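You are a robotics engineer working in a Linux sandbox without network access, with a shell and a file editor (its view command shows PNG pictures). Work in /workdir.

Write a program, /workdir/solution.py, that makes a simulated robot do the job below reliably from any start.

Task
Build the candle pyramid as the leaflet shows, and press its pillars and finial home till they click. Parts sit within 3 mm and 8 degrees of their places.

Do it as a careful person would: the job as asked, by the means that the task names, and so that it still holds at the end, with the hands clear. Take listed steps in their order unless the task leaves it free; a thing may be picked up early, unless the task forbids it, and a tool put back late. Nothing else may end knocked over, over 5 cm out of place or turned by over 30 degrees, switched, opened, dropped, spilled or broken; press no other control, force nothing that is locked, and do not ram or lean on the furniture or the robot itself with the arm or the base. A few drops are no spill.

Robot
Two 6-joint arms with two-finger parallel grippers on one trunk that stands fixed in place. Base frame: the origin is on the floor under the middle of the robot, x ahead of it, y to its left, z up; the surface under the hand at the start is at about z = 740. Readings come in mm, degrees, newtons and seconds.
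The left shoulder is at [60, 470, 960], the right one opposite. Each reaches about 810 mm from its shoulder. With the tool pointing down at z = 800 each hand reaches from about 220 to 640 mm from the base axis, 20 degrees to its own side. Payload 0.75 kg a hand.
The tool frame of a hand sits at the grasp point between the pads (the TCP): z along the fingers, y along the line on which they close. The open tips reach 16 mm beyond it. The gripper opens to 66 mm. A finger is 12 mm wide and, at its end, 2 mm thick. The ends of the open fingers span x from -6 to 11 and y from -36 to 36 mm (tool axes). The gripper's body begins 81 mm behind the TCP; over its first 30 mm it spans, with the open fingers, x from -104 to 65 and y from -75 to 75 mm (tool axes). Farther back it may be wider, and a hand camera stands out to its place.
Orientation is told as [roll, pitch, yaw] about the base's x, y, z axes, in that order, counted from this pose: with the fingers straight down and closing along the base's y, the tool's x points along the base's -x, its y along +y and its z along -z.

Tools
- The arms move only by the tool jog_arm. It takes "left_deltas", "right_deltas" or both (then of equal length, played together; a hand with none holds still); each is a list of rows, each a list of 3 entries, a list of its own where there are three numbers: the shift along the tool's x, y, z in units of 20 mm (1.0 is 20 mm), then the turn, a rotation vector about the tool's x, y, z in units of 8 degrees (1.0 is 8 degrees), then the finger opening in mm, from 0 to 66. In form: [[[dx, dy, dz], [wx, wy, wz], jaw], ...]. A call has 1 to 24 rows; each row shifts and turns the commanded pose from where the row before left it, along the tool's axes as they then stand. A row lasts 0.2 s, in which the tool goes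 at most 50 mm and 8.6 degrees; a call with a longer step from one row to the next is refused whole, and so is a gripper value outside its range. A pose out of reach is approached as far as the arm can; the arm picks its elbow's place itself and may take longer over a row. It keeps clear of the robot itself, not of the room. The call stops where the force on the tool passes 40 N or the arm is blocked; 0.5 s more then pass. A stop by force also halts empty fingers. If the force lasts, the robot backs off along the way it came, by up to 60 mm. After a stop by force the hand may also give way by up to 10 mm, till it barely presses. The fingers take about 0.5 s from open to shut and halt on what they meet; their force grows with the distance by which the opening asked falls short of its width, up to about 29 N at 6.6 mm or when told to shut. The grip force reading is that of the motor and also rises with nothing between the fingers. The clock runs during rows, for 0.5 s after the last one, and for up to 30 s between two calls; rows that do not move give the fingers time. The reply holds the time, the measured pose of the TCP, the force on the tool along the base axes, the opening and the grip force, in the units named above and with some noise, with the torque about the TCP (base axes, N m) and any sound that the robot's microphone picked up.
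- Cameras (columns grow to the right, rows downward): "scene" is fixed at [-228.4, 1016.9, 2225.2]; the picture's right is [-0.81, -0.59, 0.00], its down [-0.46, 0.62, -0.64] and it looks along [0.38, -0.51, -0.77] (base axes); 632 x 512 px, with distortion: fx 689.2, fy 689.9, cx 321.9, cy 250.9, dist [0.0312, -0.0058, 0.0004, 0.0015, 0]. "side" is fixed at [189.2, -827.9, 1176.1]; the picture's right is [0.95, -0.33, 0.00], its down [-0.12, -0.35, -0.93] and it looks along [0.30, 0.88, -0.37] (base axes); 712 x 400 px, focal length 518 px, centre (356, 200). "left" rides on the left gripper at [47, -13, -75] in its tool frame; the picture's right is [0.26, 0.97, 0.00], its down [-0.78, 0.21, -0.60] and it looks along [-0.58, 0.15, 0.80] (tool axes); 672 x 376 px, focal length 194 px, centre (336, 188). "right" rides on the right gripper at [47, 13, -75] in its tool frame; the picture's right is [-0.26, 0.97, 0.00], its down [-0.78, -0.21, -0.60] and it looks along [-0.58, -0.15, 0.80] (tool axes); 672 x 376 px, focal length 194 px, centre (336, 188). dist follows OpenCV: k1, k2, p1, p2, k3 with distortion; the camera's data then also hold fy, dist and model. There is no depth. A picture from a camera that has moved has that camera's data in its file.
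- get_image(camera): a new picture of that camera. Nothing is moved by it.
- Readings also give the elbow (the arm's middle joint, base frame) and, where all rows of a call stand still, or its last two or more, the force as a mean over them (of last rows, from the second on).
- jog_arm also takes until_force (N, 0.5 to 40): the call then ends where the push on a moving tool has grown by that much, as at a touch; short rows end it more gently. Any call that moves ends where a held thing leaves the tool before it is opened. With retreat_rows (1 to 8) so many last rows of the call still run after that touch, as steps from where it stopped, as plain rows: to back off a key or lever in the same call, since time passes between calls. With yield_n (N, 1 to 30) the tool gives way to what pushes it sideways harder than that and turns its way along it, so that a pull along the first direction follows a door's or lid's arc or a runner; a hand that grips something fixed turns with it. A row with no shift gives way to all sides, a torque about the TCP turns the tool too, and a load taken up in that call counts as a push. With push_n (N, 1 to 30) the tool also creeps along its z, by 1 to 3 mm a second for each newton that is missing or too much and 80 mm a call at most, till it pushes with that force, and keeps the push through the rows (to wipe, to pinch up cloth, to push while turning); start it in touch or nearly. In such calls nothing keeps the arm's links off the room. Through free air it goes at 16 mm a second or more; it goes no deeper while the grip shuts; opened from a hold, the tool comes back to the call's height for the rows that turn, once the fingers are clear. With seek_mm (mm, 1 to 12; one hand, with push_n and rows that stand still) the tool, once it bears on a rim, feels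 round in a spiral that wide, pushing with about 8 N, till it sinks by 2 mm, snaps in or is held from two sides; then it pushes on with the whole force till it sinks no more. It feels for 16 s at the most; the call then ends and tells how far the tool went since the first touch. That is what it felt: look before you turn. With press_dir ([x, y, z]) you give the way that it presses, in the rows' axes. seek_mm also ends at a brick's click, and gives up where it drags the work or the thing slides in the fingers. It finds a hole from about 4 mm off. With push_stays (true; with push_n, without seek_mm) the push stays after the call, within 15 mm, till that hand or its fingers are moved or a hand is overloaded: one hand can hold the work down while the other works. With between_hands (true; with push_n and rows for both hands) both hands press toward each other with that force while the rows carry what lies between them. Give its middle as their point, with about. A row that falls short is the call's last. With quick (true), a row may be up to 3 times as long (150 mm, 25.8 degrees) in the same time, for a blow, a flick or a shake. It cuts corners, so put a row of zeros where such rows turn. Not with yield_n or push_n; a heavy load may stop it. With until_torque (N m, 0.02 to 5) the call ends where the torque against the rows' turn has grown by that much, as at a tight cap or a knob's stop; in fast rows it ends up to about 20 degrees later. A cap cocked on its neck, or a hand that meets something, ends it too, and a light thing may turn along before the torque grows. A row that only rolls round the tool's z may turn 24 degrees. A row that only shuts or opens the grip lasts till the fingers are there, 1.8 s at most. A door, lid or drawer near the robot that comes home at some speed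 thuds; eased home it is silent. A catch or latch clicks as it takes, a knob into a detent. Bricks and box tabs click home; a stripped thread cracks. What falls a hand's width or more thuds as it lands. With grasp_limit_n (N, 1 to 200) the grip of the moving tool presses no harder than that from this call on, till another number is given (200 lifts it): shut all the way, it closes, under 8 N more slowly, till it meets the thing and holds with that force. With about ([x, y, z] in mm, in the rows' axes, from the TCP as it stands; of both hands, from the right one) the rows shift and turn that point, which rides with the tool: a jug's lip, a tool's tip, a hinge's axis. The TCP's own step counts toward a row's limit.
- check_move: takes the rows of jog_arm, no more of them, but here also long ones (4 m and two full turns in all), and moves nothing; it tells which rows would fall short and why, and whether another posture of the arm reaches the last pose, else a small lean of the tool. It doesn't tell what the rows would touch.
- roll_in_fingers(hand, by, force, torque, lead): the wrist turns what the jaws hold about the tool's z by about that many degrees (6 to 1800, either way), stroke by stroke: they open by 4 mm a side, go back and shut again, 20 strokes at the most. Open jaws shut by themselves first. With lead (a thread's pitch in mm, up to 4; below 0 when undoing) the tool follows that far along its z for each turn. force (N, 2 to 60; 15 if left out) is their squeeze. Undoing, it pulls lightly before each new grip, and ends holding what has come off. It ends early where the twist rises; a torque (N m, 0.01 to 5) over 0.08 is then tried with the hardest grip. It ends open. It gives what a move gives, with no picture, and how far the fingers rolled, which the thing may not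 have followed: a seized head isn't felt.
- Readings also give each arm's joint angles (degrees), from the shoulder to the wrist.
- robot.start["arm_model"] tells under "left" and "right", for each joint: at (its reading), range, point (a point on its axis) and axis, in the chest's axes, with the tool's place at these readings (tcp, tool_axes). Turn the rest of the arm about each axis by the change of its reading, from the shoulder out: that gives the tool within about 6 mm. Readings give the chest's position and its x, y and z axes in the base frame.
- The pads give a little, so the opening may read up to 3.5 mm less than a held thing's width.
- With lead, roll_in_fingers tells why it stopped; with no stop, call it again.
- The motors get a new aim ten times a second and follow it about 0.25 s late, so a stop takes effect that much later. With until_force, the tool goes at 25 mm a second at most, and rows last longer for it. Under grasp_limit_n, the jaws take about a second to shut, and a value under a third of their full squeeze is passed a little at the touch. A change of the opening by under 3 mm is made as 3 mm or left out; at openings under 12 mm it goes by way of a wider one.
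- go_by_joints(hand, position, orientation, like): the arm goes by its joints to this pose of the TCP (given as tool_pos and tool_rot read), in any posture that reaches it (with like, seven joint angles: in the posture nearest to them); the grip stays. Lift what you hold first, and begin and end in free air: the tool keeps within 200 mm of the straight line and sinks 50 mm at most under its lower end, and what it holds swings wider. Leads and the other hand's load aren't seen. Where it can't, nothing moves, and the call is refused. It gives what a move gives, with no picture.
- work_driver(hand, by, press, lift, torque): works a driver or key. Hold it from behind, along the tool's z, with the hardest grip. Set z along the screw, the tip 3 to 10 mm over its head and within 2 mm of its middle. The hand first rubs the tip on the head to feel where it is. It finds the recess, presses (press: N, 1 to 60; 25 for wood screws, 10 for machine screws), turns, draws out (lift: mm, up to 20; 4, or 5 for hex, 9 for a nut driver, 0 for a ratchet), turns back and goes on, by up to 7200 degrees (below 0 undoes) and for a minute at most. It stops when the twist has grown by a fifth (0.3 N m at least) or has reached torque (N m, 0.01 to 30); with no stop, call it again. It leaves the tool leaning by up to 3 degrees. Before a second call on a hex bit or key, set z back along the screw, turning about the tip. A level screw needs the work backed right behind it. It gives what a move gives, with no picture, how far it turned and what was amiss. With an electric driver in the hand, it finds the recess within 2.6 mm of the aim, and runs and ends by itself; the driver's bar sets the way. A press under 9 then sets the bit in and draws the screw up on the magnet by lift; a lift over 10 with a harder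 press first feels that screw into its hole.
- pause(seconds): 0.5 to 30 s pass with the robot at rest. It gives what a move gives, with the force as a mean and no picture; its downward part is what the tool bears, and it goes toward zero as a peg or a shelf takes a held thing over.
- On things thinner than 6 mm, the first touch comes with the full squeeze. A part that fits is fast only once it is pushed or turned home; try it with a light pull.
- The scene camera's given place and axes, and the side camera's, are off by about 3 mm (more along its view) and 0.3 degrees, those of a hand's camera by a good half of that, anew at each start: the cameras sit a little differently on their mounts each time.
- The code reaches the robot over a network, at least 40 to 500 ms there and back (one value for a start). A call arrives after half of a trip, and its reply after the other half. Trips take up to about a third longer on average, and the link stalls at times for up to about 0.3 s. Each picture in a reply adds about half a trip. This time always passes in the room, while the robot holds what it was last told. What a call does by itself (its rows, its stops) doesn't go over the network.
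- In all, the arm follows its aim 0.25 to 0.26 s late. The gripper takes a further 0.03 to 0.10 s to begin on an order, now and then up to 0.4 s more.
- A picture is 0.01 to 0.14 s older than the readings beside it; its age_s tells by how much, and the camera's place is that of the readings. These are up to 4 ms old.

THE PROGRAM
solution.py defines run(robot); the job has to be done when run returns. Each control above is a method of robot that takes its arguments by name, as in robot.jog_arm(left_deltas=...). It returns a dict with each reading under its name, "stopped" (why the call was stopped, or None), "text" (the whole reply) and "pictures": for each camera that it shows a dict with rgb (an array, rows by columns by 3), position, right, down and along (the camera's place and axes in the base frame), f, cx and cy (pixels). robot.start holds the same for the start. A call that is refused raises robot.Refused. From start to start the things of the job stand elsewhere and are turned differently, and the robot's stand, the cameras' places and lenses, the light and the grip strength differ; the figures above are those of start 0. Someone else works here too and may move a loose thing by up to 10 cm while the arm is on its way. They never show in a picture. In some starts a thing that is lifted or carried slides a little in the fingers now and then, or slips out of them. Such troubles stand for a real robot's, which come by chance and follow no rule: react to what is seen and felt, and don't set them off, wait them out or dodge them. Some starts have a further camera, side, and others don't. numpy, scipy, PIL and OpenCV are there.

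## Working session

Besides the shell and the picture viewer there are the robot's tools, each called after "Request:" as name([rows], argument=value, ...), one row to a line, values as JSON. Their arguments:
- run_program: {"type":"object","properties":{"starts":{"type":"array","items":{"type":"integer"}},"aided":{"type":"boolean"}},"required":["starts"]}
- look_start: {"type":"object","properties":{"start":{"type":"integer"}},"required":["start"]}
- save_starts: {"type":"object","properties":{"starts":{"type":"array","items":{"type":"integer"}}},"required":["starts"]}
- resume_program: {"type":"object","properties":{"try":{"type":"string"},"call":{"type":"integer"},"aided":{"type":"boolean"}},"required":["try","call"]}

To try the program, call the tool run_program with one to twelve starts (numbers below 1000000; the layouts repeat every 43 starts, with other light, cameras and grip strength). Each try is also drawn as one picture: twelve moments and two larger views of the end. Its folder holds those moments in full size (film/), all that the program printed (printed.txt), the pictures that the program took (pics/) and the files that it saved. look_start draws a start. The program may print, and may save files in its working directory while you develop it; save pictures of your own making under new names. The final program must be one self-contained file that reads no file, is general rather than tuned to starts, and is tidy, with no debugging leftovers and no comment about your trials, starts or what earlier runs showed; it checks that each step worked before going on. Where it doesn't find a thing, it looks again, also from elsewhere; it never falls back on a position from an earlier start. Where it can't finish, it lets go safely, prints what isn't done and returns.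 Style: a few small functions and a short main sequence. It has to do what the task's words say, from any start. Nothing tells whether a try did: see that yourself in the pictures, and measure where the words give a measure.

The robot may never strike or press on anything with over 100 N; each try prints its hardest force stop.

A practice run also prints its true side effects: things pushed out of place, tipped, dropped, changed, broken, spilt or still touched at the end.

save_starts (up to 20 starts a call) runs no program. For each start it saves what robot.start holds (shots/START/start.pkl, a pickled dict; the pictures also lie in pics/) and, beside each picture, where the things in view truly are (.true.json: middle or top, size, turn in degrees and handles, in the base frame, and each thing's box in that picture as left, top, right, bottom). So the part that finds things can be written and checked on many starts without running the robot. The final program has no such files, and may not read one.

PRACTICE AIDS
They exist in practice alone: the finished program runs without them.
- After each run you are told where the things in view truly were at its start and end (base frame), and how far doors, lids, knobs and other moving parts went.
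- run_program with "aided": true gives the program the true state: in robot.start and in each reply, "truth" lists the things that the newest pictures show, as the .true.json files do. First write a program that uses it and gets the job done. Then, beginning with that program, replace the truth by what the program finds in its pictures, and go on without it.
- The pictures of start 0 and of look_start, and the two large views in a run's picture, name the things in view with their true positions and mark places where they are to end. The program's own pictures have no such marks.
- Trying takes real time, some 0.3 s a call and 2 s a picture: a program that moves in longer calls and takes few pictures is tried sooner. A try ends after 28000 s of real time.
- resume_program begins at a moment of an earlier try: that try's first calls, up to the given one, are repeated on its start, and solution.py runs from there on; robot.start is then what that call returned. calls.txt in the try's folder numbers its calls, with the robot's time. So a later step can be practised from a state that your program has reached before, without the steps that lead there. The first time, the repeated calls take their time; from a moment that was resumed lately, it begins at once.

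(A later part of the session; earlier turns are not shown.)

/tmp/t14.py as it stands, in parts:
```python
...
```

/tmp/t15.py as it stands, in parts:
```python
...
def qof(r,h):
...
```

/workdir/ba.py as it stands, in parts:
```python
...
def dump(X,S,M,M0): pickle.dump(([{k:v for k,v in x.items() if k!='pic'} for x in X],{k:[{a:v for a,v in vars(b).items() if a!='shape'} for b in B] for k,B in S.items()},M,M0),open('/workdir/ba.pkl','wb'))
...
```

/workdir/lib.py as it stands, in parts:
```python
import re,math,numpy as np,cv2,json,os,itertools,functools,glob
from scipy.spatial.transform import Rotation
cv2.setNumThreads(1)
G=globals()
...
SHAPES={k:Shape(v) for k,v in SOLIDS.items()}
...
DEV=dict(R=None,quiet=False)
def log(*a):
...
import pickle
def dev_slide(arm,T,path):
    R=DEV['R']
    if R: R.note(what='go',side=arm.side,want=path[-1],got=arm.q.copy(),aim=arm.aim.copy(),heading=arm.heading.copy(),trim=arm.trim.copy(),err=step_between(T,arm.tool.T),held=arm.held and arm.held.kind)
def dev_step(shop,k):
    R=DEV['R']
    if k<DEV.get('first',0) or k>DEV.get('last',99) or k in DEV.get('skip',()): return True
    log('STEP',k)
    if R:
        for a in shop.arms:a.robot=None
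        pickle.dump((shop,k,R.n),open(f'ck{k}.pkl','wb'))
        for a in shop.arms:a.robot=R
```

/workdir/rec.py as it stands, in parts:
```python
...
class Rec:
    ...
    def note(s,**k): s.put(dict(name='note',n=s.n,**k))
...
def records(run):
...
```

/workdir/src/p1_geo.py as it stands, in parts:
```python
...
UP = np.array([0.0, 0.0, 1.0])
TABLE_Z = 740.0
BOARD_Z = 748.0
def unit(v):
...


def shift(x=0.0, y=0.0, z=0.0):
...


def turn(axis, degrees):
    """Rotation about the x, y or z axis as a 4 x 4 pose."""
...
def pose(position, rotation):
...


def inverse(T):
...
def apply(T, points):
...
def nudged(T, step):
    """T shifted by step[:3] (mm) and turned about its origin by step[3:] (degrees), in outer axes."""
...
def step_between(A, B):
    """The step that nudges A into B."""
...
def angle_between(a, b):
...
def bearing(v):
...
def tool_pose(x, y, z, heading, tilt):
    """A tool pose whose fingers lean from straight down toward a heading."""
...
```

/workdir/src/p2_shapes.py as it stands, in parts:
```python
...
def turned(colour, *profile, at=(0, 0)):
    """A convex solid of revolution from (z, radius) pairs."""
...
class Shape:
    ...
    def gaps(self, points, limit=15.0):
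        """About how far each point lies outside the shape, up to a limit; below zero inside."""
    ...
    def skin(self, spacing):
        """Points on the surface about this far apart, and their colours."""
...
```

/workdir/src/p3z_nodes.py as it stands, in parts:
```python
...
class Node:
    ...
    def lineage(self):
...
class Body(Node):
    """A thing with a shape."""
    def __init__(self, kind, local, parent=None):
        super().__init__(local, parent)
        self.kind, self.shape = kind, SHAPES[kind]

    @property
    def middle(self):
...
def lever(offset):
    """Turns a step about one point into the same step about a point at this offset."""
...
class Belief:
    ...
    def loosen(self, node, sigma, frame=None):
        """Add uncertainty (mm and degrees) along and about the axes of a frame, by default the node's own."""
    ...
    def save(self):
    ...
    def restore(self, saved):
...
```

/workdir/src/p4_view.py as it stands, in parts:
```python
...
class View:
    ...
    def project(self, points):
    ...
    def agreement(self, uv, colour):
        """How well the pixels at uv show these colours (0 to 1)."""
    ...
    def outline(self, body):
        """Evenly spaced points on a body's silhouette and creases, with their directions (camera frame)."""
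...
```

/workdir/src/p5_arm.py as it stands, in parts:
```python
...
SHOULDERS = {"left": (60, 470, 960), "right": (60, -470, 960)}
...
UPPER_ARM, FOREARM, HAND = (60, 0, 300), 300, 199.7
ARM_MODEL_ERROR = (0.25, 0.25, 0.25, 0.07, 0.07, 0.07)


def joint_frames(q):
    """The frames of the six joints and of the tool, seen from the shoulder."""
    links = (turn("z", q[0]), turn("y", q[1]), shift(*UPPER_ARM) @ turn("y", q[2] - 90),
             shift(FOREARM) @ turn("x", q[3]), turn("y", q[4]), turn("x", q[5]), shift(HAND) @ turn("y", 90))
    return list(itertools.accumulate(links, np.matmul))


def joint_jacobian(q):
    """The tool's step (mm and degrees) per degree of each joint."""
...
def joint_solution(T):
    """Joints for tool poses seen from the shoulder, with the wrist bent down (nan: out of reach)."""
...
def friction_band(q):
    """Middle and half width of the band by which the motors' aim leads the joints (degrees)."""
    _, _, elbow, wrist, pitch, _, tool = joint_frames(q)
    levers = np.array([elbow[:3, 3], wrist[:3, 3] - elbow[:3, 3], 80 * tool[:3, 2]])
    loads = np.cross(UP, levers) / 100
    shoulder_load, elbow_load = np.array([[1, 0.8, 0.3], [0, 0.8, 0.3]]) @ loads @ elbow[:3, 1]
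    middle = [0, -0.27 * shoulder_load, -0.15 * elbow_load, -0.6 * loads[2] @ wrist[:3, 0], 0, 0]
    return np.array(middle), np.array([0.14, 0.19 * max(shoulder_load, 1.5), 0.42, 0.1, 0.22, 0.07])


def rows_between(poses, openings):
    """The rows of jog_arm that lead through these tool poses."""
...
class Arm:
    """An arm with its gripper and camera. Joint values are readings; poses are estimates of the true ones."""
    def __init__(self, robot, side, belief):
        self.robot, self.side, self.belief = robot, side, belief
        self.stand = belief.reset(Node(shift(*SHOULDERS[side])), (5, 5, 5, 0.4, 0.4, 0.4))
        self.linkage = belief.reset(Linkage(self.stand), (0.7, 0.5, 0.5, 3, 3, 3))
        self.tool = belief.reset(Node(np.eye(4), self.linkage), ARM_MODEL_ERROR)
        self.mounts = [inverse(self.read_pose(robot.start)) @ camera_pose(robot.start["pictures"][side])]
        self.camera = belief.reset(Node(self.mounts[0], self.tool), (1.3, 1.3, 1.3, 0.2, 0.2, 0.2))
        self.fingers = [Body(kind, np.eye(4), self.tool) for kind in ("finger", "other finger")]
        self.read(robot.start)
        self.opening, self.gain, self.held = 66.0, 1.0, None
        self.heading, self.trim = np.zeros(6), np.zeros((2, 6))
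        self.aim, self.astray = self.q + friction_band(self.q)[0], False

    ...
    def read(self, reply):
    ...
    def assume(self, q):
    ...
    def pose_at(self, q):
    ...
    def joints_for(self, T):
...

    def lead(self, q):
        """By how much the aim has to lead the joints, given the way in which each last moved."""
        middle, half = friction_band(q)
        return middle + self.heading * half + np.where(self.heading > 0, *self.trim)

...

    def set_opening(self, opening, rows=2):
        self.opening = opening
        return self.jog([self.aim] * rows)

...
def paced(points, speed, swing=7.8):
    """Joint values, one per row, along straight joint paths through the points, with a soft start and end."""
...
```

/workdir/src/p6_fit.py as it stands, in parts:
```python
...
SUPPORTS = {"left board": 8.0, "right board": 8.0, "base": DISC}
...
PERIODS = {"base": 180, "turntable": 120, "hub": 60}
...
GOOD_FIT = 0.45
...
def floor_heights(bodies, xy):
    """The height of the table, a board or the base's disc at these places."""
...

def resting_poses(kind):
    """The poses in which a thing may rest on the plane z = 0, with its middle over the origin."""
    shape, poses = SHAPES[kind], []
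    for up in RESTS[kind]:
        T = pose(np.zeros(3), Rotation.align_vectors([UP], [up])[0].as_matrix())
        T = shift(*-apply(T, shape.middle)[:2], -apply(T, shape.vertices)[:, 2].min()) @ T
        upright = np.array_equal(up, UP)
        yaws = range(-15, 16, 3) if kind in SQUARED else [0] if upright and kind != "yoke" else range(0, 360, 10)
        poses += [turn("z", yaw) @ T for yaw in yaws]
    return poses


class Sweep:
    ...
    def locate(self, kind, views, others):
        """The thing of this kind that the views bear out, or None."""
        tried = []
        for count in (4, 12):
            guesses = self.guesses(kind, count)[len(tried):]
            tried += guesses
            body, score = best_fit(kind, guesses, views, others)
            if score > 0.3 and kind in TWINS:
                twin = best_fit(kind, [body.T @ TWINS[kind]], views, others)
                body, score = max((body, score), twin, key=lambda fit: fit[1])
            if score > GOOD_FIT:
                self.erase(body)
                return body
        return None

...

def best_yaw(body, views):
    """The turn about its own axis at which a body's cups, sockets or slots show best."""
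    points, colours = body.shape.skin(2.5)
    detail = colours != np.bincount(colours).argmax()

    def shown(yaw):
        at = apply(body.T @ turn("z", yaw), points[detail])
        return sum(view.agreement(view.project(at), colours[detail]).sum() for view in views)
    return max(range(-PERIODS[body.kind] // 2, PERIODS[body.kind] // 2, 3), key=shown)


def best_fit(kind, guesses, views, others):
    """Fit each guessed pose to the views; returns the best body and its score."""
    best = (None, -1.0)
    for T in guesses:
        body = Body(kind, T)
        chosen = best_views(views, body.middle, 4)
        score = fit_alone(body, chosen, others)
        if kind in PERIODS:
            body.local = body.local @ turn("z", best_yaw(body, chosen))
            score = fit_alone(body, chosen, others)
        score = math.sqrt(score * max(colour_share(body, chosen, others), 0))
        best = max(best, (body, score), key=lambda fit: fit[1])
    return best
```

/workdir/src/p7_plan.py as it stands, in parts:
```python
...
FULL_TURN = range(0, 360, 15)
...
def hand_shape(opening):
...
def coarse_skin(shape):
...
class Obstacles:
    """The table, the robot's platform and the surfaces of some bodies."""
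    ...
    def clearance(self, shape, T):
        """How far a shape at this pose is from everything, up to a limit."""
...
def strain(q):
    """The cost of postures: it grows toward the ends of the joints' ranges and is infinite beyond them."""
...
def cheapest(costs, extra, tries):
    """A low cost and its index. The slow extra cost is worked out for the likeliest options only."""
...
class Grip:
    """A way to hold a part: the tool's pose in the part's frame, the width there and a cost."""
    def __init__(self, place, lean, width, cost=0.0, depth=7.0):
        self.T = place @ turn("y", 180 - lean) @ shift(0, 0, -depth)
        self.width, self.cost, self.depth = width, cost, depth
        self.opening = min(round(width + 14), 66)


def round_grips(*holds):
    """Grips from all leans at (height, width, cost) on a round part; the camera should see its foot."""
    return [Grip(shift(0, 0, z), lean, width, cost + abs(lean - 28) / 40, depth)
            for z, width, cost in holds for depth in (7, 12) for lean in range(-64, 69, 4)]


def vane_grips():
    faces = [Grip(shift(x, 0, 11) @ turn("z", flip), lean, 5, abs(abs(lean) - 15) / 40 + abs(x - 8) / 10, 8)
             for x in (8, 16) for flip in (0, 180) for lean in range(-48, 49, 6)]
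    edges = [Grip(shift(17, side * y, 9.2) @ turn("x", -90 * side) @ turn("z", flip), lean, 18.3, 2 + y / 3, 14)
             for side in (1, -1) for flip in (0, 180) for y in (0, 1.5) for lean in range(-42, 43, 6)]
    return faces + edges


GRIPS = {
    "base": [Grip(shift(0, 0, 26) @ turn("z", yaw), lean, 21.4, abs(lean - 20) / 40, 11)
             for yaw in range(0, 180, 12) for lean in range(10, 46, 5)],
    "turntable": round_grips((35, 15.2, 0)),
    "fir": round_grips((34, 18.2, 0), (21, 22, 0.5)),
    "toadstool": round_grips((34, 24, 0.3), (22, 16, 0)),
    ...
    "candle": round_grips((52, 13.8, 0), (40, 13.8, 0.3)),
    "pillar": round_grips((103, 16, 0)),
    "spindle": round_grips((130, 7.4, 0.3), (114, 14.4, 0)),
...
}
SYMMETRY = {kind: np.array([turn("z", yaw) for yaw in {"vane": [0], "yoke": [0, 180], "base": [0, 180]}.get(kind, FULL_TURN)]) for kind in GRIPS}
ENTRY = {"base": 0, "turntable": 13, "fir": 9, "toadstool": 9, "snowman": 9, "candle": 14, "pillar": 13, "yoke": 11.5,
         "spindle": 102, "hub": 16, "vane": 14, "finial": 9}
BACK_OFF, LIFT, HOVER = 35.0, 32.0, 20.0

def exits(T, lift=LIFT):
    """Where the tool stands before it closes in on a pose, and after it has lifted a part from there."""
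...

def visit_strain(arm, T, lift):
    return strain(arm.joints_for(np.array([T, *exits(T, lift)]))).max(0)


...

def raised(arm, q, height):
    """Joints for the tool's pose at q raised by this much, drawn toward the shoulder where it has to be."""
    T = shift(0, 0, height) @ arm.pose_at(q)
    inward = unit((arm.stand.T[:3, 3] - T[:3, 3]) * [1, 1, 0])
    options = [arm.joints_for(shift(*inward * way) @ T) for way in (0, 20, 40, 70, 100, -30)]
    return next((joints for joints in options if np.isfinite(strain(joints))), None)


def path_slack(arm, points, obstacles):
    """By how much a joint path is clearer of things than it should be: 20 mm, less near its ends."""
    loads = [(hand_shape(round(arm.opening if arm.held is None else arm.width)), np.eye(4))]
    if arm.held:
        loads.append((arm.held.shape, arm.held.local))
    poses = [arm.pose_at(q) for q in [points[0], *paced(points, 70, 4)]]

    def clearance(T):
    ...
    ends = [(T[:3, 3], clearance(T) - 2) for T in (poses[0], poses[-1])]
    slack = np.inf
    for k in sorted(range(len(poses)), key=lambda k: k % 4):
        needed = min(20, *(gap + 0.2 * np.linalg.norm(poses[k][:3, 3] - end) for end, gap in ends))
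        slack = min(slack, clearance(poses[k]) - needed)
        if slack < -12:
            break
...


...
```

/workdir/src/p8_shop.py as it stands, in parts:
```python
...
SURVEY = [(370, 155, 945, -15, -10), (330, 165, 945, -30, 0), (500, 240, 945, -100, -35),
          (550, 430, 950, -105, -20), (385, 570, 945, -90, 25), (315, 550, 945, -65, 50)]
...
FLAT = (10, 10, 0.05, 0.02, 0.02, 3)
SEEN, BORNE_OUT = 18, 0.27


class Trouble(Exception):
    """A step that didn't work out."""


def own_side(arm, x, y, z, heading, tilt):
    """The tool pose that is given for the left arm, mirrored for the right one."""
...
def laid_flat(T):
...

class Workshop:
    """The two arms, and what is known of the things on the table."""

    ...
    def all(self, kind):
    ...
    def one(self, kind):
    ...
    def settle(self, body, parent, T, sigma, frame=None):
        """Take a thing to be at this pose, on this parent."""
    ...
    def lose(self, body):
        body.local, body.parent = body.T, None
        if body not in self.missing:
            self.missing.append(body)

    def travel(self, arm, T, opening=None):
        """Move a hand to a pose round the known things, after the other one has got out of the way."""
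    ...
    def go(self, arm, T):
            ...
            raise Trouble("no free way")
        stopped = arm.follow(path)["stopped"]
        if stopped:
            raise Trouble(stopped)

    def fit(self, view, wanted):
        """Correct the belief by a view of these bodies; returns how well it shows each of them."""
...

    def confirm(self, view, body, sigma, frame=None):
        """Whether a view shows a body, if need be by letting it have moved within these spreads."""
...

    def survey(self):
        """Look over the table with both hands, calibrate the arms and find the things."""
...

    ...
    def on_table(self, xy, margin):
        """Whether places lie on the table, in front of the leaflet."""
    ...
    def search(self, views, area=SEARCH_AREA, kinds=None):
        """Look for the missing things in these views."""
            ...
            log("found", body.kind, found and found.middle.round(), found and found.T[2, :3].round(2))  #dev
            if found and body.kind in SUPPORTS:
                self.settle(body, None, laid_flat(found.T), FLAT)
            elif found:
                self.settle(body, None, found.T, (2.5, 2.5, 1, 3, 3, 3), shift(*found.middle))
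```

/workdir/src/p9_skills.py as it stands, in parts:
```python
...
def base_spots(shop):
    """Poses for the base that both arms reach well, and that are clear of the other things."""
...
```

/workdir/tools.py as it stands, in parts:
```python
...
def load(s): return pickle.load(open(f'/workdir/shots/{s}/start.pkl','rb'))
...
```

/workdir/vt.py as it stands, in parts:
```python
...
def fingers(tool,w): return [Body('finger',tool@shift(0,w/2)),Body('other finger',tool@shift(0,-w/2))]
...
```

```bash
cd /workdir; cat > /tmp/t18.py <<'EOF'
import sys; sys.path.insert(0,'/workdir')
from lib import *
from rec import records
X=[]
for s in (0,43,129):
  D=pickle.load(open(f'/workdir/runs/011_start{s}/D.pkl','rb'))
  for h in ('left','right'):
    A=np.array([d[h][0] for d in D]);Q=np.array([d[h][1] for d in D]);
    tau=np.array([joint_jacobian(d[h][1]).T@np.r_[np.array(d[h][2])/1000*180/np.pi,d[h][3]] for d in D]);e=A-Q-np.array([friction_band(q)[0] for q in Q])
    k=[-np.polyfit(e[:,j],tau[:,j],1)[0]*180/np.pi for j in range(6)]
    # aim as the torque tells it
    K=np.array([43,265,227,78,37,10.4]);et=-tau/K*180/np.pi;r=e-et;r-=r.mean(0)
    print(s,h,'K',np.array(k).round(),'resid',r.std(0),'mean',(e-et).mean(0))
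    for i in range(1,len(D)):
        J=joint_jacobian(Q[i]);X.append((J@r[i],J@(A[i]-A[i-1]),D[i].get('n',0),J@r[i-1],r[i],et[i],Q[i]-Q[i-1]))
n=np.array([x[2] for x in X]);R=np.array([x[0] for x in X]);S=np.array([x[1] for x in X]);R0=np.array([x[3] for x in X]);r=np.array([x[4] for x in X])
for k in (0,1,2,3,4):
    m=n==k;print(k,m.sum(),'sd',R[m].std(0),'corr w step',np.array([np.corrcoef(R[m,j],S[m,j]+1e-9*np.random.randn(m.sum()))[0,1] for j in range(6)]),'w prev',np.array([np.corrcoef(R[m,j],R0[m,j])[0,1] for j in range(6)]))
print(np.corrcoef(r.T))
et=np.array([x[5] for x in X]);dq=np.array([x[6] for x in X])
for j in range(6): print(j,[(round(et[m,j].mean(),2),round(et[m,j].std(),2)) for m in (dq[:,j]>.2,dq[:,j]<-.2)])
EOF
python3 /tmp/t18.py
```

```text
0 left K [25. 51. 98.  1. 21.  0.] resid [0.44 0.53 0.25 0.23 0.67 0.32] mean [-0.04  0.05 -0.01  0.03 -0.13 -0.17]
0 right K [ 0. 40. 87.  1. 23.  1.] resid [0.39 0.56 0.25 0.24 0.68 0.3 ] mean [ 0.08  0.21 -0.23 -0.04 -0.06  0.1 ]
43 left K [ 15.  29. 122.  -2.  51.   1.] resid [0.35 0.62 0.22 0.2  0.85 0.25] mean [ 0.12  0.06 -0.18 -0.12 -0.25  0.22]
43 right K [ 8. 34. 66.  2. 16.  1.] resid [0.36 0.57 0.27 0.2  0.75 0.23] mean [ 0.    0.18 -0.45 -0.08  0.03  0.1 ]
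129 left K [ 12.  35. 119.  -0.  18.   1.] resid [0.37 0.59 0.22 0.26 0.79 0.31] mean [ 0.03  0.05 -0.07 -0.16 -0.07  0.21]
129 right K [ 4. 44. 98.  1. 31.  0.] resid [0.41 0.56 0.21 0.23 0.64 0.27] mean [ 0.03  0.01 -0.11 -0.1  -0.16  0.11]
0 264 sd [3.27 3.22 5.99 0.51 1.07 0.4 ] corr w step [-0.06 -0.09 -0.04 -0.03  0.02  0.06] w prev [0.73 0.07 0.97 0.93 0.95 0.21]
1 174 sd [3.28 3.32 6.15 0.54 1.12 0.39] corr w step [-0.07  0.12  0.57  0.38  0.36  0.15] w prev [0.36 0.13 0.5  0.38 0.47 0.14]
2 354 sd [3.44 3.74 6.29 0.53 1.11 0.45] corr w step [-0.07  0.2   0.57  0.31  0.31  0.17] w prev [ 0.26  0.04  0.51  0.4   0.46 -0.09]
3 48 sd [3.59 3.96 7.55 0.72 1.37 0.45] corr w step [-0.21 -0.15  0.73  0.27  0.35 -0.2 ] w prev [-0.1  -0.16 -0.03 -0.22 -0.17 -0.32]
4 204 sd [3.4  3.33 6.13 0.58 1.14 0.4 ] corr w step [-0.07  0.06  0.56  0.27  0.29  0.1 ] w prev [0.31 0.07 0.44 0.41 0.4  0.13]
[[ 1.    0.08  0.04  0.02  0.02  0.11]
 [ 0.08  1.    0.12 -0.02  0.73  0.02]
 [ 0.04  0.12  1.    0.03 -0.12 -0.01]
 [ 0.02 -0.02  0.03  1.   -0.02 -0.66]
 [ 0.02  0.73 -0.12 -0.02  1.    0.03]
 [ 0.11  0.02 -0.01 -0.66  0.03  1.  ]]
0 [(0.08, 0.39), (-0.06, 0.37)]
1 [(0.06, 0.1), (-0.16, 0.1)]
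2 [(0.21, 0.12), (-0.21, 0.13)]
3 [(0.01, 0.06), (-0.01, 0.05)]
4 [(0.08, 0.75), (0.18, 0.79)]
5 [(-0.01, 0.16), (0.01, 0.15)]
```

```bash
cd /workdir; cat > /tmp/t18.py <<'EOF'
import sys; sys.path.insert(0,'/workdir')
from lib import *
from rec import records
X=[];C=[]
for s in (0,43,129):
  D=pickle.load(open(f'/workdir/runs/011_start{s}/D.pkl','rb'))
  for h in ('left','right'):
    A=np.array([d[h][0] for d in D]);Q=np.array([d[h][1] for d in D]);e=A-Q-np.array([friction_band(q)[0] for q in Q]);e-=e.mean(0);c=[]
    for i in range(1,len(D)):
        if D[i]['kind']=='j':
            X.append((e[i],e[i-1],A[i]-A[i-1],D[i]['n'],Q[i]-Q[i-1],joint_jacobian(Q[i])))
E,E0,S,n,dq,J=(np.array(c) for c in zip(*X))
for j in range(6):
    F=np.c_[E0,S,S/n[:,None]];w=np.linalg.lstsq(F,E[:,j],rcond=None)[0];print(j,'sd %.2f -> %.2f'%(E[:,j].std(),(E[:,j]-F@w).std()),w)
# noise estimated from the wrist when all big joints are engaged
m=(abs(dq[:,:3])>.2).all(1);print(m.sum())
F=np.sign(dq[m]);r=np.array([E[m,j]-F[:,j]*(E[m,j]@F[:,j])/m.sum() for j in range(6)]).T;print('band',[(E[m,j]@F[:,j]/m.sum()).round(2) for j in range(6)])
c=np.einsum('nij,nj->ni',J[m],r);print('cart sd',c.std(0),'joint',r.std(0))
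m=(abs(S[:,3:])<1e-9)
for j in (3,4,5): print(j,'aim unchanged: dq sd',dq[m[:,j-3],j].std(), 'n=1',dq[m[:,j-3]&(n==1),j].std(),'n=4',dq[m[:,j-3]&(n==4),j].std())
sz=np.linalg.norm(np.einsum('nij,nj->ni',J,S)[:,:3],axis=1)/n
for lo,hi in ((0,1),(1,2),(2,4),(4,8),(8,40)):
    m=(sz>lo)&(sz<=hi);print(lo,hi,m.sum(),E[m].std(0))
EOF
python3 /tmp/t18.py
```

```text
0 sd 0.15 -> 0.11 [ 0.41 -0.   -0.01 -0.02  0.01  0.04 -0.06  0.02  0.    0.   -0.02  0.01  0.42 -0.03 -0.   -0.03  0.05 -0.  ]
1 sd 0.67 -> 0.30 [-0.03  0.55  0.03 -0.04 -0.01  0.05 -0.04  0.41 -0.01  0.04  0.    0.05  0.11  0.13  0.04 -0.11  0.05 -0.07]
2 sd 0.33 -> 0.18 [-0.02 -0.01  0.43 -0.09 -0.06 -0.06 -0.02 -0.04  0.21  0.03 -0.03 -0.03  0.05  0.03  0.14 -0.05  0.01  0.04]
3 sd 0.22 -> 0.20 [-0.07 -0.01  0.01  0.05 -0.01 -0.1   0.06 -0.02 -0.02 -0.04 -0.04  0.01 -0.05  0.05  0.02  0.43  0.08 -0.1 ]
4 sd 0.24 -> 0.19 [ 0.06  0.   -0.01  0.04  0.26  0.01  0.02  0.02  0.01  0.01  0.04 -0.03 -0.07  0.02  0.08 -0.02  0.3   0.05]
5 sd 0.26 -> 0.24 [ 0.17  0.01 -0.02  0.09 -0.02  0.25 -0.04  0.03  0.01 -0.01  0.03 -0.01 -0.06 -0.06 -0.03 -0.11 -0.06  0.31]
76
band [0.11, 0.81, 0.41, 0.1, 0.17, 0.04]
cart sd [0.83 0.75 1.09 0.17 0.18 0.14] joint [0.12 0.13 0.21 0.23 0.24 0.25]
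3 aim unchanged: dq sd 0.2725393169822612 n=1 0.3000504571316047 n=4 0.2763391452826035
4 aim unchanged: dq sd 0.2321422154175546 n=1 0.22167021002483142 n=4 0.22431416714742447
5 aim unchanged: dq sd 0.2618834862556612 n=1 0.24677653129072658 n=4 0.2679017705056866
0 1 100 [0.14 0.6  0.23 0.23 0.23 0.27]
1 2 110 [0.15 0.6  0.3  0.23 0.22 0.28]
2 4 188 [0.15 0.61 0.33 0.21 0.23 0.25]
4 8 216 [0.16 0.7  0.34 0.21 0.24 0.24]
8 40 166 [0.15 0.76 0.38 0.22 0.25 0.24]
```

```bash
cd /workdir
cat > /tmp/t19.py <<'EOF'
from t15 import *
for r in records('010_start1'):
    if r.get('n') in (32,33,34) and r['name']=='jog_arm':
        print(len(r['args']['right_deltas']),{k[6:]:v for k,v in r['reply'].items() if k.startswith('right')},r['reply']['t'],qof(r['reply'],'right'))
        if r['n']==34: print([round(float(np.linalg.norm(d)*20)) for d,w,o in r['args']['right_deltas']],[round(float(np.linalg.norm(w)*8)) for d,w,o in r['args']['right_deltas']])
shop,k,n=pickle.load(open('/workdir/runs/010_start1/ck0.pkl','rb'))
print(base_spots(shop)[0][:3,3],[(b.kind,b.middle.round()) for b in shop.bodies if b.parent is None])
for s in (35,1,4,5,7,11,18,21,22,37):
    shop=pickle.load(open(f'/tmp/shop{s}.pkl','rb'));p=base_spots(shop)[0][:2,3]
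    shop.things=[b for b in shop.things if b.kind in SUPPORTS or b.kind=='leaflet'];p2=base_spots(shop)[0][:2,3]
    d=lambda p:[round(np.linalg.norm(p-SHOULDERS[h][:2])) for h in SHOULDERS]
    print(s,'base',shop.one('base').T[:2,3].round(),'spot',p,d(p),'no loose',p2,d(p2),'table front',shop.outline[:,0].min())
EOF
cd /tmp; export OMP_NUM_THREADS=1 OPENBLAS_NUM_THREADS=1; python3 t19.py
```

```text
3 {'tool_pos': [566.6, -39.5, 774.3], 'tool_rot': [0.2, -28.2, 43.9], 'contact_force': [5.9, 5.3, -6.6], 'moment': [0.14, -0.1, 0.0], 'width': 21.6, 'grasp_force': 33.5, 'joint angles': [39.7, 60.4, 0.0, 50.2, 3.4, 41.3, -6.3], 'elbow': [283.0, -285.1, 1056.0], "joints allow a turn about the tool's z of": [180.0, -170.0]} 47.9 [39.7  60.25 50.54  3.32 41.14 -6.2 ]
9 {'tool_pos': [439.4, -45.8, 777.1], 'tool_rot': [-3.7, -20.3, 21.2], 'contact_force': [-5.4, -2.5, 1.3], 'moment': [-0.08, 0.04, 0.04], 'width': 0.0, 'grasp_force': 25.9, 'joint angles': [52.9, 46.9, 0.0, 74.8, -19.7, 44.5, 44.8], 'elbow': [217.0, -262.9, 1120.8], "joints allow a turn about the tool's z of": [130.0, -220.0]} 51.6 [ 52.96  46.82  74.85 -19.77  44.52  44.92]
[13, 34, 33, 33, 32, 32, 18, 44, 22] [2, 5, 5, 5, 5, 5, 3, 0, 0]
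[414. -24. 740.] [('base', array([580., -29., 755.])), ('turntable', array([ 432., -240.,  769.])), ('hub', array([416., 132., 763.])), ('vane', array([345., 384., 750.])), ('fir', array([ 361., -366.,  769.])), ('toadstool', array([ 528., -455.,  770.])), ('snowman', array([ 538., -392.,  774.])), ('finial', array([612., 176., 758.])), ('right board', array([ 535., -348.,  756.])), ('left board', array([517., 257., 752.])), ('leaflet', array([787., -50., 875.]))]
35 base [502.  99.] spot [354.  78.] [490, 622] no loose [354.  42.] [519, 590] table front 248.0
1 base [590. -22.] spot [414. -24.] [608, 569] no loose [414.  24.] [569, 608] table front 304.0
4 base [487. 125.] spot [360.  84.] [489, 630] no loose [360.  54.] [513, 604] table front 252.0
5 base [554.  44.] spot [408.  24.] [566, 604] no loose [408.  24.] [566, 604] table front 304.0
7 base [482. 101.] spot [360.  60.] [508, 609] no loose [360.  60.] [508, 609] table front 252.0
11 base [535.  48.] spot [408.  48.] [547, 624] no loose [408.  24.] [566, 604] table front 304.0
18 base [553. -47.] spot [408. -12.] [594, 575] no loose [408.   6.] [580, 590] table front 304.0
21 base [458.  52.] spot [372.  30.] [539, 589] no loose [330.  24.] [521, 563] table front 200.0
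22 base [603. -13.] spot [468.  24.] [604, 641] no loose [468.  24.] [604, 641] table front 360.0
37 base [582.   5.] spot [420.   6.] [587, 597] no loose [420.  24.] [573, 611] table front 312.0
```

View /workdir/runs/010_start1/film.png

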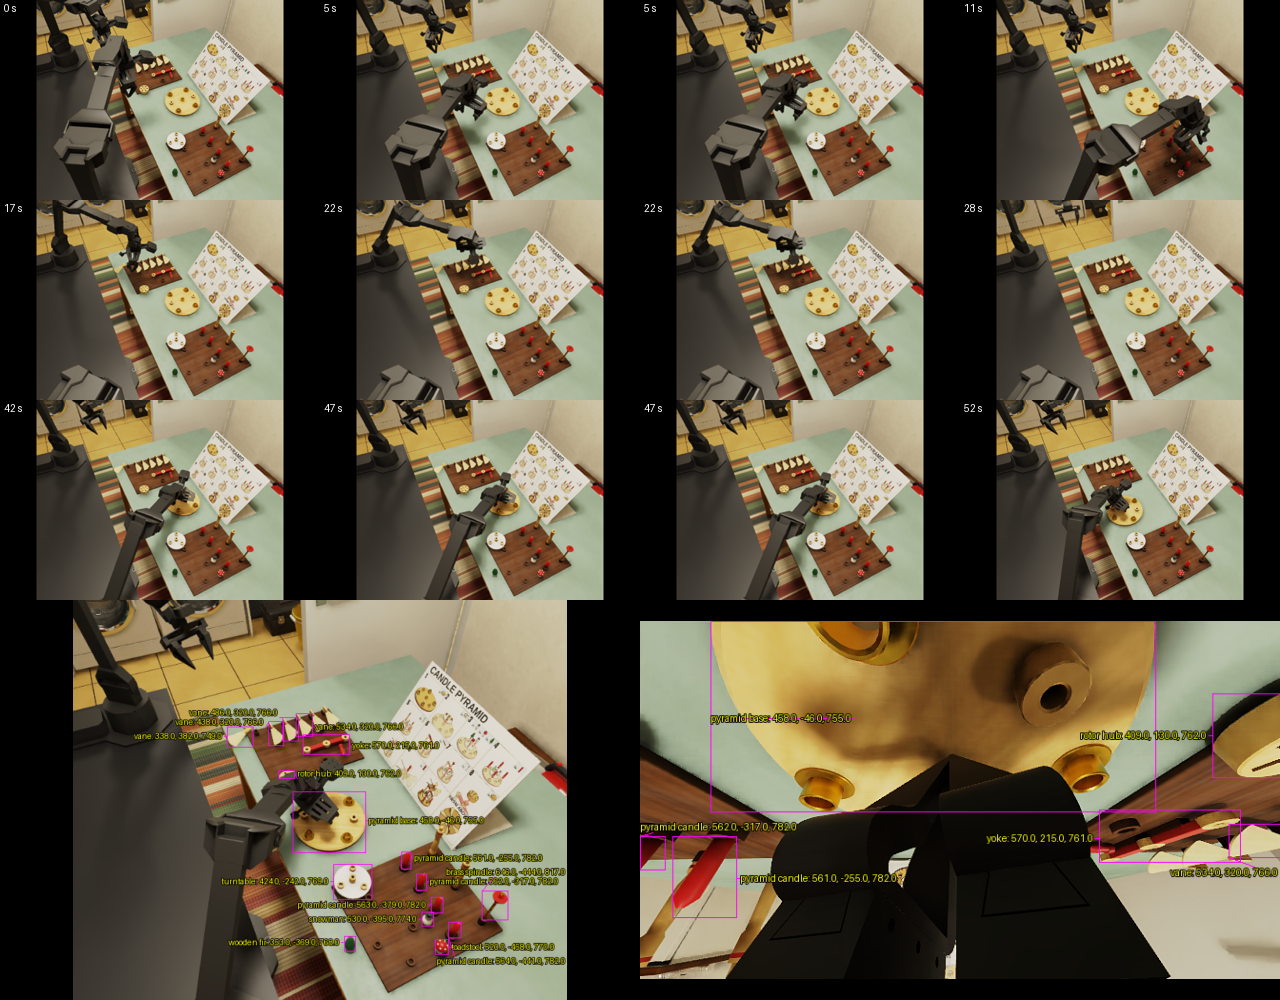

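```bash
cd /workdir; cp -r src /tmp/src_010; python3 - <<'EOF'
import re
p='src/p5_arm.py';s=open(p).read()
s=s.replace('''ARM_MODEL_ERROR = (0.25''','''STIFFNESS = np.array([43, 265, 227, 78, 37, 10.4])
ARM_MODEL_ERROR = (0.25''')
s=s.replace("np.array([0.14, 0.19 * max(shoulder_load, 1.5), 0.42, 0.1, 0.22, 0.07])","np.array([0.11, 0.19 * max(shoulder_load, 1.5), 0.41, 0.08, 0.17, 0.04])")
s=s.replace('''        self.opening, self.gain, self.held = 66.0, 1.0, None
        self.heading, self.trim = np.zeros(6), np.zeros((2, 6))
''','''        self.opening, self.gain, self.held, self.grip = 66.0, 1.0, None, None
        self.trim, self.clicks = np.zeros((2, 6)), 0
''')
a=s.index("    def lead(self, q):");b=s.index("    def set_opening")
s=s[:a]+'''    def lead(self, q, heading):
        """By how much the aim has to lead joints that move in these directions (-1 to 1)."""
        middle, half = friction_band(q)
        return middle + self.trim[0] + heading * (half + self.trim[1])

    def follow(self, path, speed=230.0, free=True):
        """Go through joint waypoints at about this speed (mm/s). Moves in free air improve the friction model."""
        aims, points = [self.aim], [self.q, *path]
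        for a, b in zip(points, points[1:]):
            heading = np.clip((b - a) / 0.05, -1, 1)
            aims += [a + self.lead(a, heading), b + self.lead(b, heading)]
        self.jog(paced(aims, speed))
        error = points[-1] - self.q
        dev_follow(self, error, heading, free)  #dev
        if free and (self.astray or np.abs(error).max() > 1.5):
            self.aim, self.astray = self.aim - 0.7 * error, False
        elif free:
            self.trim += np.clip(error, -0.4, 0.4) * [0.2 + 0 * heading, 0.06 * heading]

    def slide(self, T, speed=120.0, free=True):
        """Move the tool along a straight line."""
        step = step_between(self.tool.T, T)
        shares = np.linspace(0, 1, 2 + int(np.linalg.norm(step[:3]) / 15))[1:]
        path = [self.joints_for(nudged(self.tool.T, share * step)) for share in shares]
        if not np.isfinite(path).all():
            raise Trouble("out of reach")
        self.follow(path, speed, free)

    def push_down(self, forces, give):
        """Push straight down at the fingertips, ever harder, till there is a click or the tool sinks by too much."""
        start, clicks, drift = self.tool.T, self.clicks, np.zeros(6)
        for force in forces:
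            sunk = start[2, 3] - self.tool.T[2, 3]
            if self.clicks > clicks or sunk > give:
                break
            q = self.joints_for(shift(0, 0, -sunk) @ start)
            drift += 0.6 * (q - self.q)
            levers = np.degrees(lever(12 * start[:3, 2]) @ joint_jacobian(q + self.linkage.offsets))[2] / 1000
            bend = np.degrees(-force * levers / STIFFNESS)
            aims = paced([self.aim, q + drift + bend + self.lead(q, np.tanh(3 * bend))], 70)
            self.jog(aims + aims[-1:] * 2)
            log("  push", force, "bend", bend, "force", self.force, "moved", step_between(start, self.tool.T), "dq", self.q - q, self.width)  #dev
        self.follow([self.q], 90, free=False)

    def jog(self, aims):
        """Send the motors through these aims, one row each."""
        for k in range(0, len(aims), 24):
            poses = [joint_frames(q)[-1] for q in [self.aim, *aims[k:k + 24]]]
            reply = self.robot.jog_arm(**{self.side + "_deltas": rows_between(poses, [self.opening] * 24)})
            self.aim = aims[k:k + 24][-1]
            self.clicks += bool(re.search("heard:.*(snap|click)", reply["text"]))
            self.read(reply)
            if reply["stopped"] or "out of reach" in reply["text"]:
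                middle, half = friction_band(self.q)
                self.aim, self.astray = self.q + np.clip(0, middle - half, middle + half), True
                raise Trouble(reply["stopped"] or "out of reach")

'''+s[b:]
s=s.replace('''        self.opening = opening
        return self.jog([self.aim] * rows)''','''        self.opening = opening
        self.jog([self.aim] * 2)''').replace("def set_opening(self, opening, rows=2):","def set_opening(self, opening):")
s=s.replace('''def joint_frames(q):''','''class Trouble(Exception):
    """A step that didn't work out."""


def joint_frames(q):''')
open(p,'w').write(s)

p='src/p3z_nodes.py';s=open(p).read()
s=s.replace('''        self.kind, self.shape = kind, SHAPES[kind]
''','''        self.kind, self.shape = kind, SHAPES[kind]
        self.seat, self.clicked = None, False
''')
open(p,'w').write(s)

p='src/p6_fit.py';s=open(p).read()
s=s.replace('''            if score > GOOD_FIT:
                self.erase''','''            if score > (0.3 if kind == "base" else GOOD_FIT):
                self.erase''')
a=s.index("def best_yaw");b=s.index("def best_fit")
s=s[:a]+'''def best_yaw(body, views, riders=()):
    """The turn about its own axis at which a body's cups, sockets or slots, and what rides on it, show best."""
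    points, colours = body.shape.skin(2.5)
    detail = colours != np.bincount(colours).argmax()
    points = np.vstack([points[detail]] + [apply(rider.local, rider.shape.skin(4)[0]) for rider in riders])
    colours = np.concatenate([colours[detail]] + [rider.shape.skin(4)[1] for rider in riders])

    def shown(yaw):
        return sum(view.agreement(view.project(apply(body.T @ turn("z", yaw), points)), colours).sum() for view in views)
    period = 360 if riders else PERIODS[body.kind]
    return max(range(-period // 2, period // 2, 3), key=shown)


'''+s[b:]
open(p,'w').write(s)

p='src/p7_plan.py';s=open(p).read()
s=s.replace('''        self.T = place @ turn("y", 180 - lean) @ shift(0, 0, -depth)
        self.width, self.cost, self.depth = width, cost, depth
''','''        self.pads = shift(3.5, 0, depth)
        self.T = place @ turn("y", 180 - lean) @ inverse(self.pads)
        self.width, self.cost = width, cost
''')
s=s.replace("for y in (0, 1.5) for lean in range(-42, 43, 6)]","for y in (0, 1.5) for lean in range(-54, 55, 6)]")
s=s.replace('''SYMMETRY = {kind: np.array([turn("z", yaw) for yaw in {"vane": [0], "yoke": [0, 180], "base": [0, 180]}.get(kind, FULL_TURN)]) for kind in GRIPS}
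ENTRY = {"base": 0, "turntable": 13, "fir": 9, "toadstool": 9, "snowman": 9, "candle": 14, "pillar": 13, "yoke": 11.5,
         "spindle": 102, "hub": 16, "vane": 14, "finial": 9}
''','''PRESS_GRIPS = {
    "pillar": [Grip(shift(0, 0, 116 + abs(lean) / 12), lean, 7.8, abs(lean - 15) / 20, 15.5) for lean in range(-40, 41, 5)],
    "finial": [Grip(shift(0, 0, 38.5), lean, 10.5, abs(lean - 10) / 20, 15) for lean in range(-30, 31, 5)],
}
TURNS = {"vane": [0], "yoke": [0, 180], "base": [0, 180]}
SYMMETRY = {kind: np.array([turn("z", yaw) for yaw in TURNS.get(kind, FULL_TURN)]) for kind in GRIPS}
ENTRY = {"base": 0, "turntable": 13, "fir": 9, "toadstool": 9, "snowman": 9, "candle": 14, "pillar": 13, "yoke": 11.5,
         "spindle": 102, "hub": 16, "vane": 14, "finial": 9}
''')
s=s.replace('"pillar": round_grips((103, 16, 0))','"pillar": round_grips((103, 15.2, 0))')
a=s.index("def visit_strain");b=s.index("def raised")
s=s[:a]+'''class Visits:
    """The cost for an arm of holding a part by a grip, for several poses of the part."""

    def __init__(self, arm, grip, part, poses, lift):
        self.grip, self.part, self.poses = grip, part, poses
        tools = poses @ grip.T
        self.strains = strain(arm.joints_for(np.array([tools, *exits(tools, lift)]))).max(0)

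    def tightness(self, k, obstacles):
        """The cost of reaching the part in between other things, and of lifting it out."""
        T = self.poses[k] @ self.grip.T
        before, above = exits(T)
        opened, shut = hand_shape(self.grip.opening), hand_shape(round(self.grip.width))
        least = opened.gaps(apply(inverse(self.grip.T), coarse_skin(self.part.shape))).min() + 4
        for shape, stop in ((opened, T), (opened, T @ shift(0, 0, -BACK_OFF / 2)), (opened, before), (shut, above)):
            if least > 0.8:
                least = min(least, obstacles.clearance(shape, stop))
        return tightness(least)

    def best(self, obstacles):
        """The lowest cost, and the part's pose for it."""
        cost, k = cheapest(self.strains, lambda k: self.tightness(k, obstacles), 6)
        return cost, None if k is None else self.poses[k]


def equal_poses(part, poses):
    """All poses in which a part would look the same as in these."""
    return np.concatenate([T @ SYMMETRY[part.kind] for T in poses])


Plan = collections.namedtuple("Plan", "cost arm grip", defaults=(np.inf, None, None))


def plan_transfer(arms, part, seats, obstacles, grips=None):
    """The best arm and grip for taking a part to one of some seats."""
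    starts, ends, lift = equal_poses(part, [part.T]), equal_poses(part, seats), ENTRY[part.kind] + HOVER
    options = [(arm, grip, Visits(arm, grip, part, starts, LIFT), Visits(arm, grip, part, ends, lift))
               for arm, grip in itertools.product(arms, grips or GRIPS[part.kind])]
    least = [grip.cost + picks.strains.min() + places.strains.min() for _, grip, picks, places in options]
    taken = {}

    def extra(k):
        _, grip, picks, places = options[k]
        cost, taken[k] = picks.best(obstacles)
        return grip.cost + cost + places.best(obstacles)[0] - least[k] if np.isfinite(cost) else cost
    cost, k = cheapest(least, extra, 24)
    if k is None:
        return Plan()
    arm, grip = options[k][:2]
    return Plan(cost, arm, grip.at(inverse(part.T) @ taken[k] @ grip.T))


'''+s[b:]
s=s.replace('''        self.opening = min(round(width + 14), 66)
''','''        self.opening = min(round(width + 14), 66)

    def at(self, T):
        """The same grip with the tool at another pose."""
        grip = copy.copy(self)
        grip.T = T
        return grip
''')
open(p,'w').write(s)

p='src/p8_shop.py';s=open(p).read()
s=s.replace('''class Trouble(Exception):
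    """A step that didn't work out."""


''','')
s=s.replace('''        stopped = arm.follow(path)["stopped"]
        if stopped:
            raise Trouble(stopped)
''','''        arm.follow(path)
''')
s=s.replace('''        body.local, body.parent = body.T, None
        if body not in self.missing:''','''        body.local, body.parent, body.seat, body.clicked = body.T, None, None, False
        if body not in self.missing:''')
a=s.index("    def confirm(self");b=s.index("    def survey(self")
s=s[:a]+'''    def riders(self, body):
        return [other for other in self.bodies if other.parent is body]

    def confirm(self, view, body, sigma, frame=None):
        """Whether a view shows a body, if need be by letting it have moved within these spreads."""
        count, share = view.scores.get(body, (0, 0.0))
        if count < SEEN or share > 0.42:
            return True
        return self.try_moved(view, body, np.eye(4), sigma, frame) or share > BORNE_OUT

    def try_moved(self, view, body, change, sigma, frame=None):
        """Take a body to have moved by about this change, if the view then fits better."""
        family = [other for other in self.bodies if body in other.lineage()]
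        saved, before = self.belief.save(), pooled(view.scores, family)
        body.local = body.local @ change
        self.belief.loosen(body, sigma, frame)
        scores = self.fit(view, family)
        log("moved?", body.kind, view.scores.get(body), round(before, 2), "->", round(pooled(scores, family), 2), step_between(saved[1][self.belief.nodes.index(body)]["local"], body.local))  #dev
        if pooled(scores, family) > max(before + 0.06, 0.34):
            view.scores.update(scores)
            return True
        self.belief.restore(saved)
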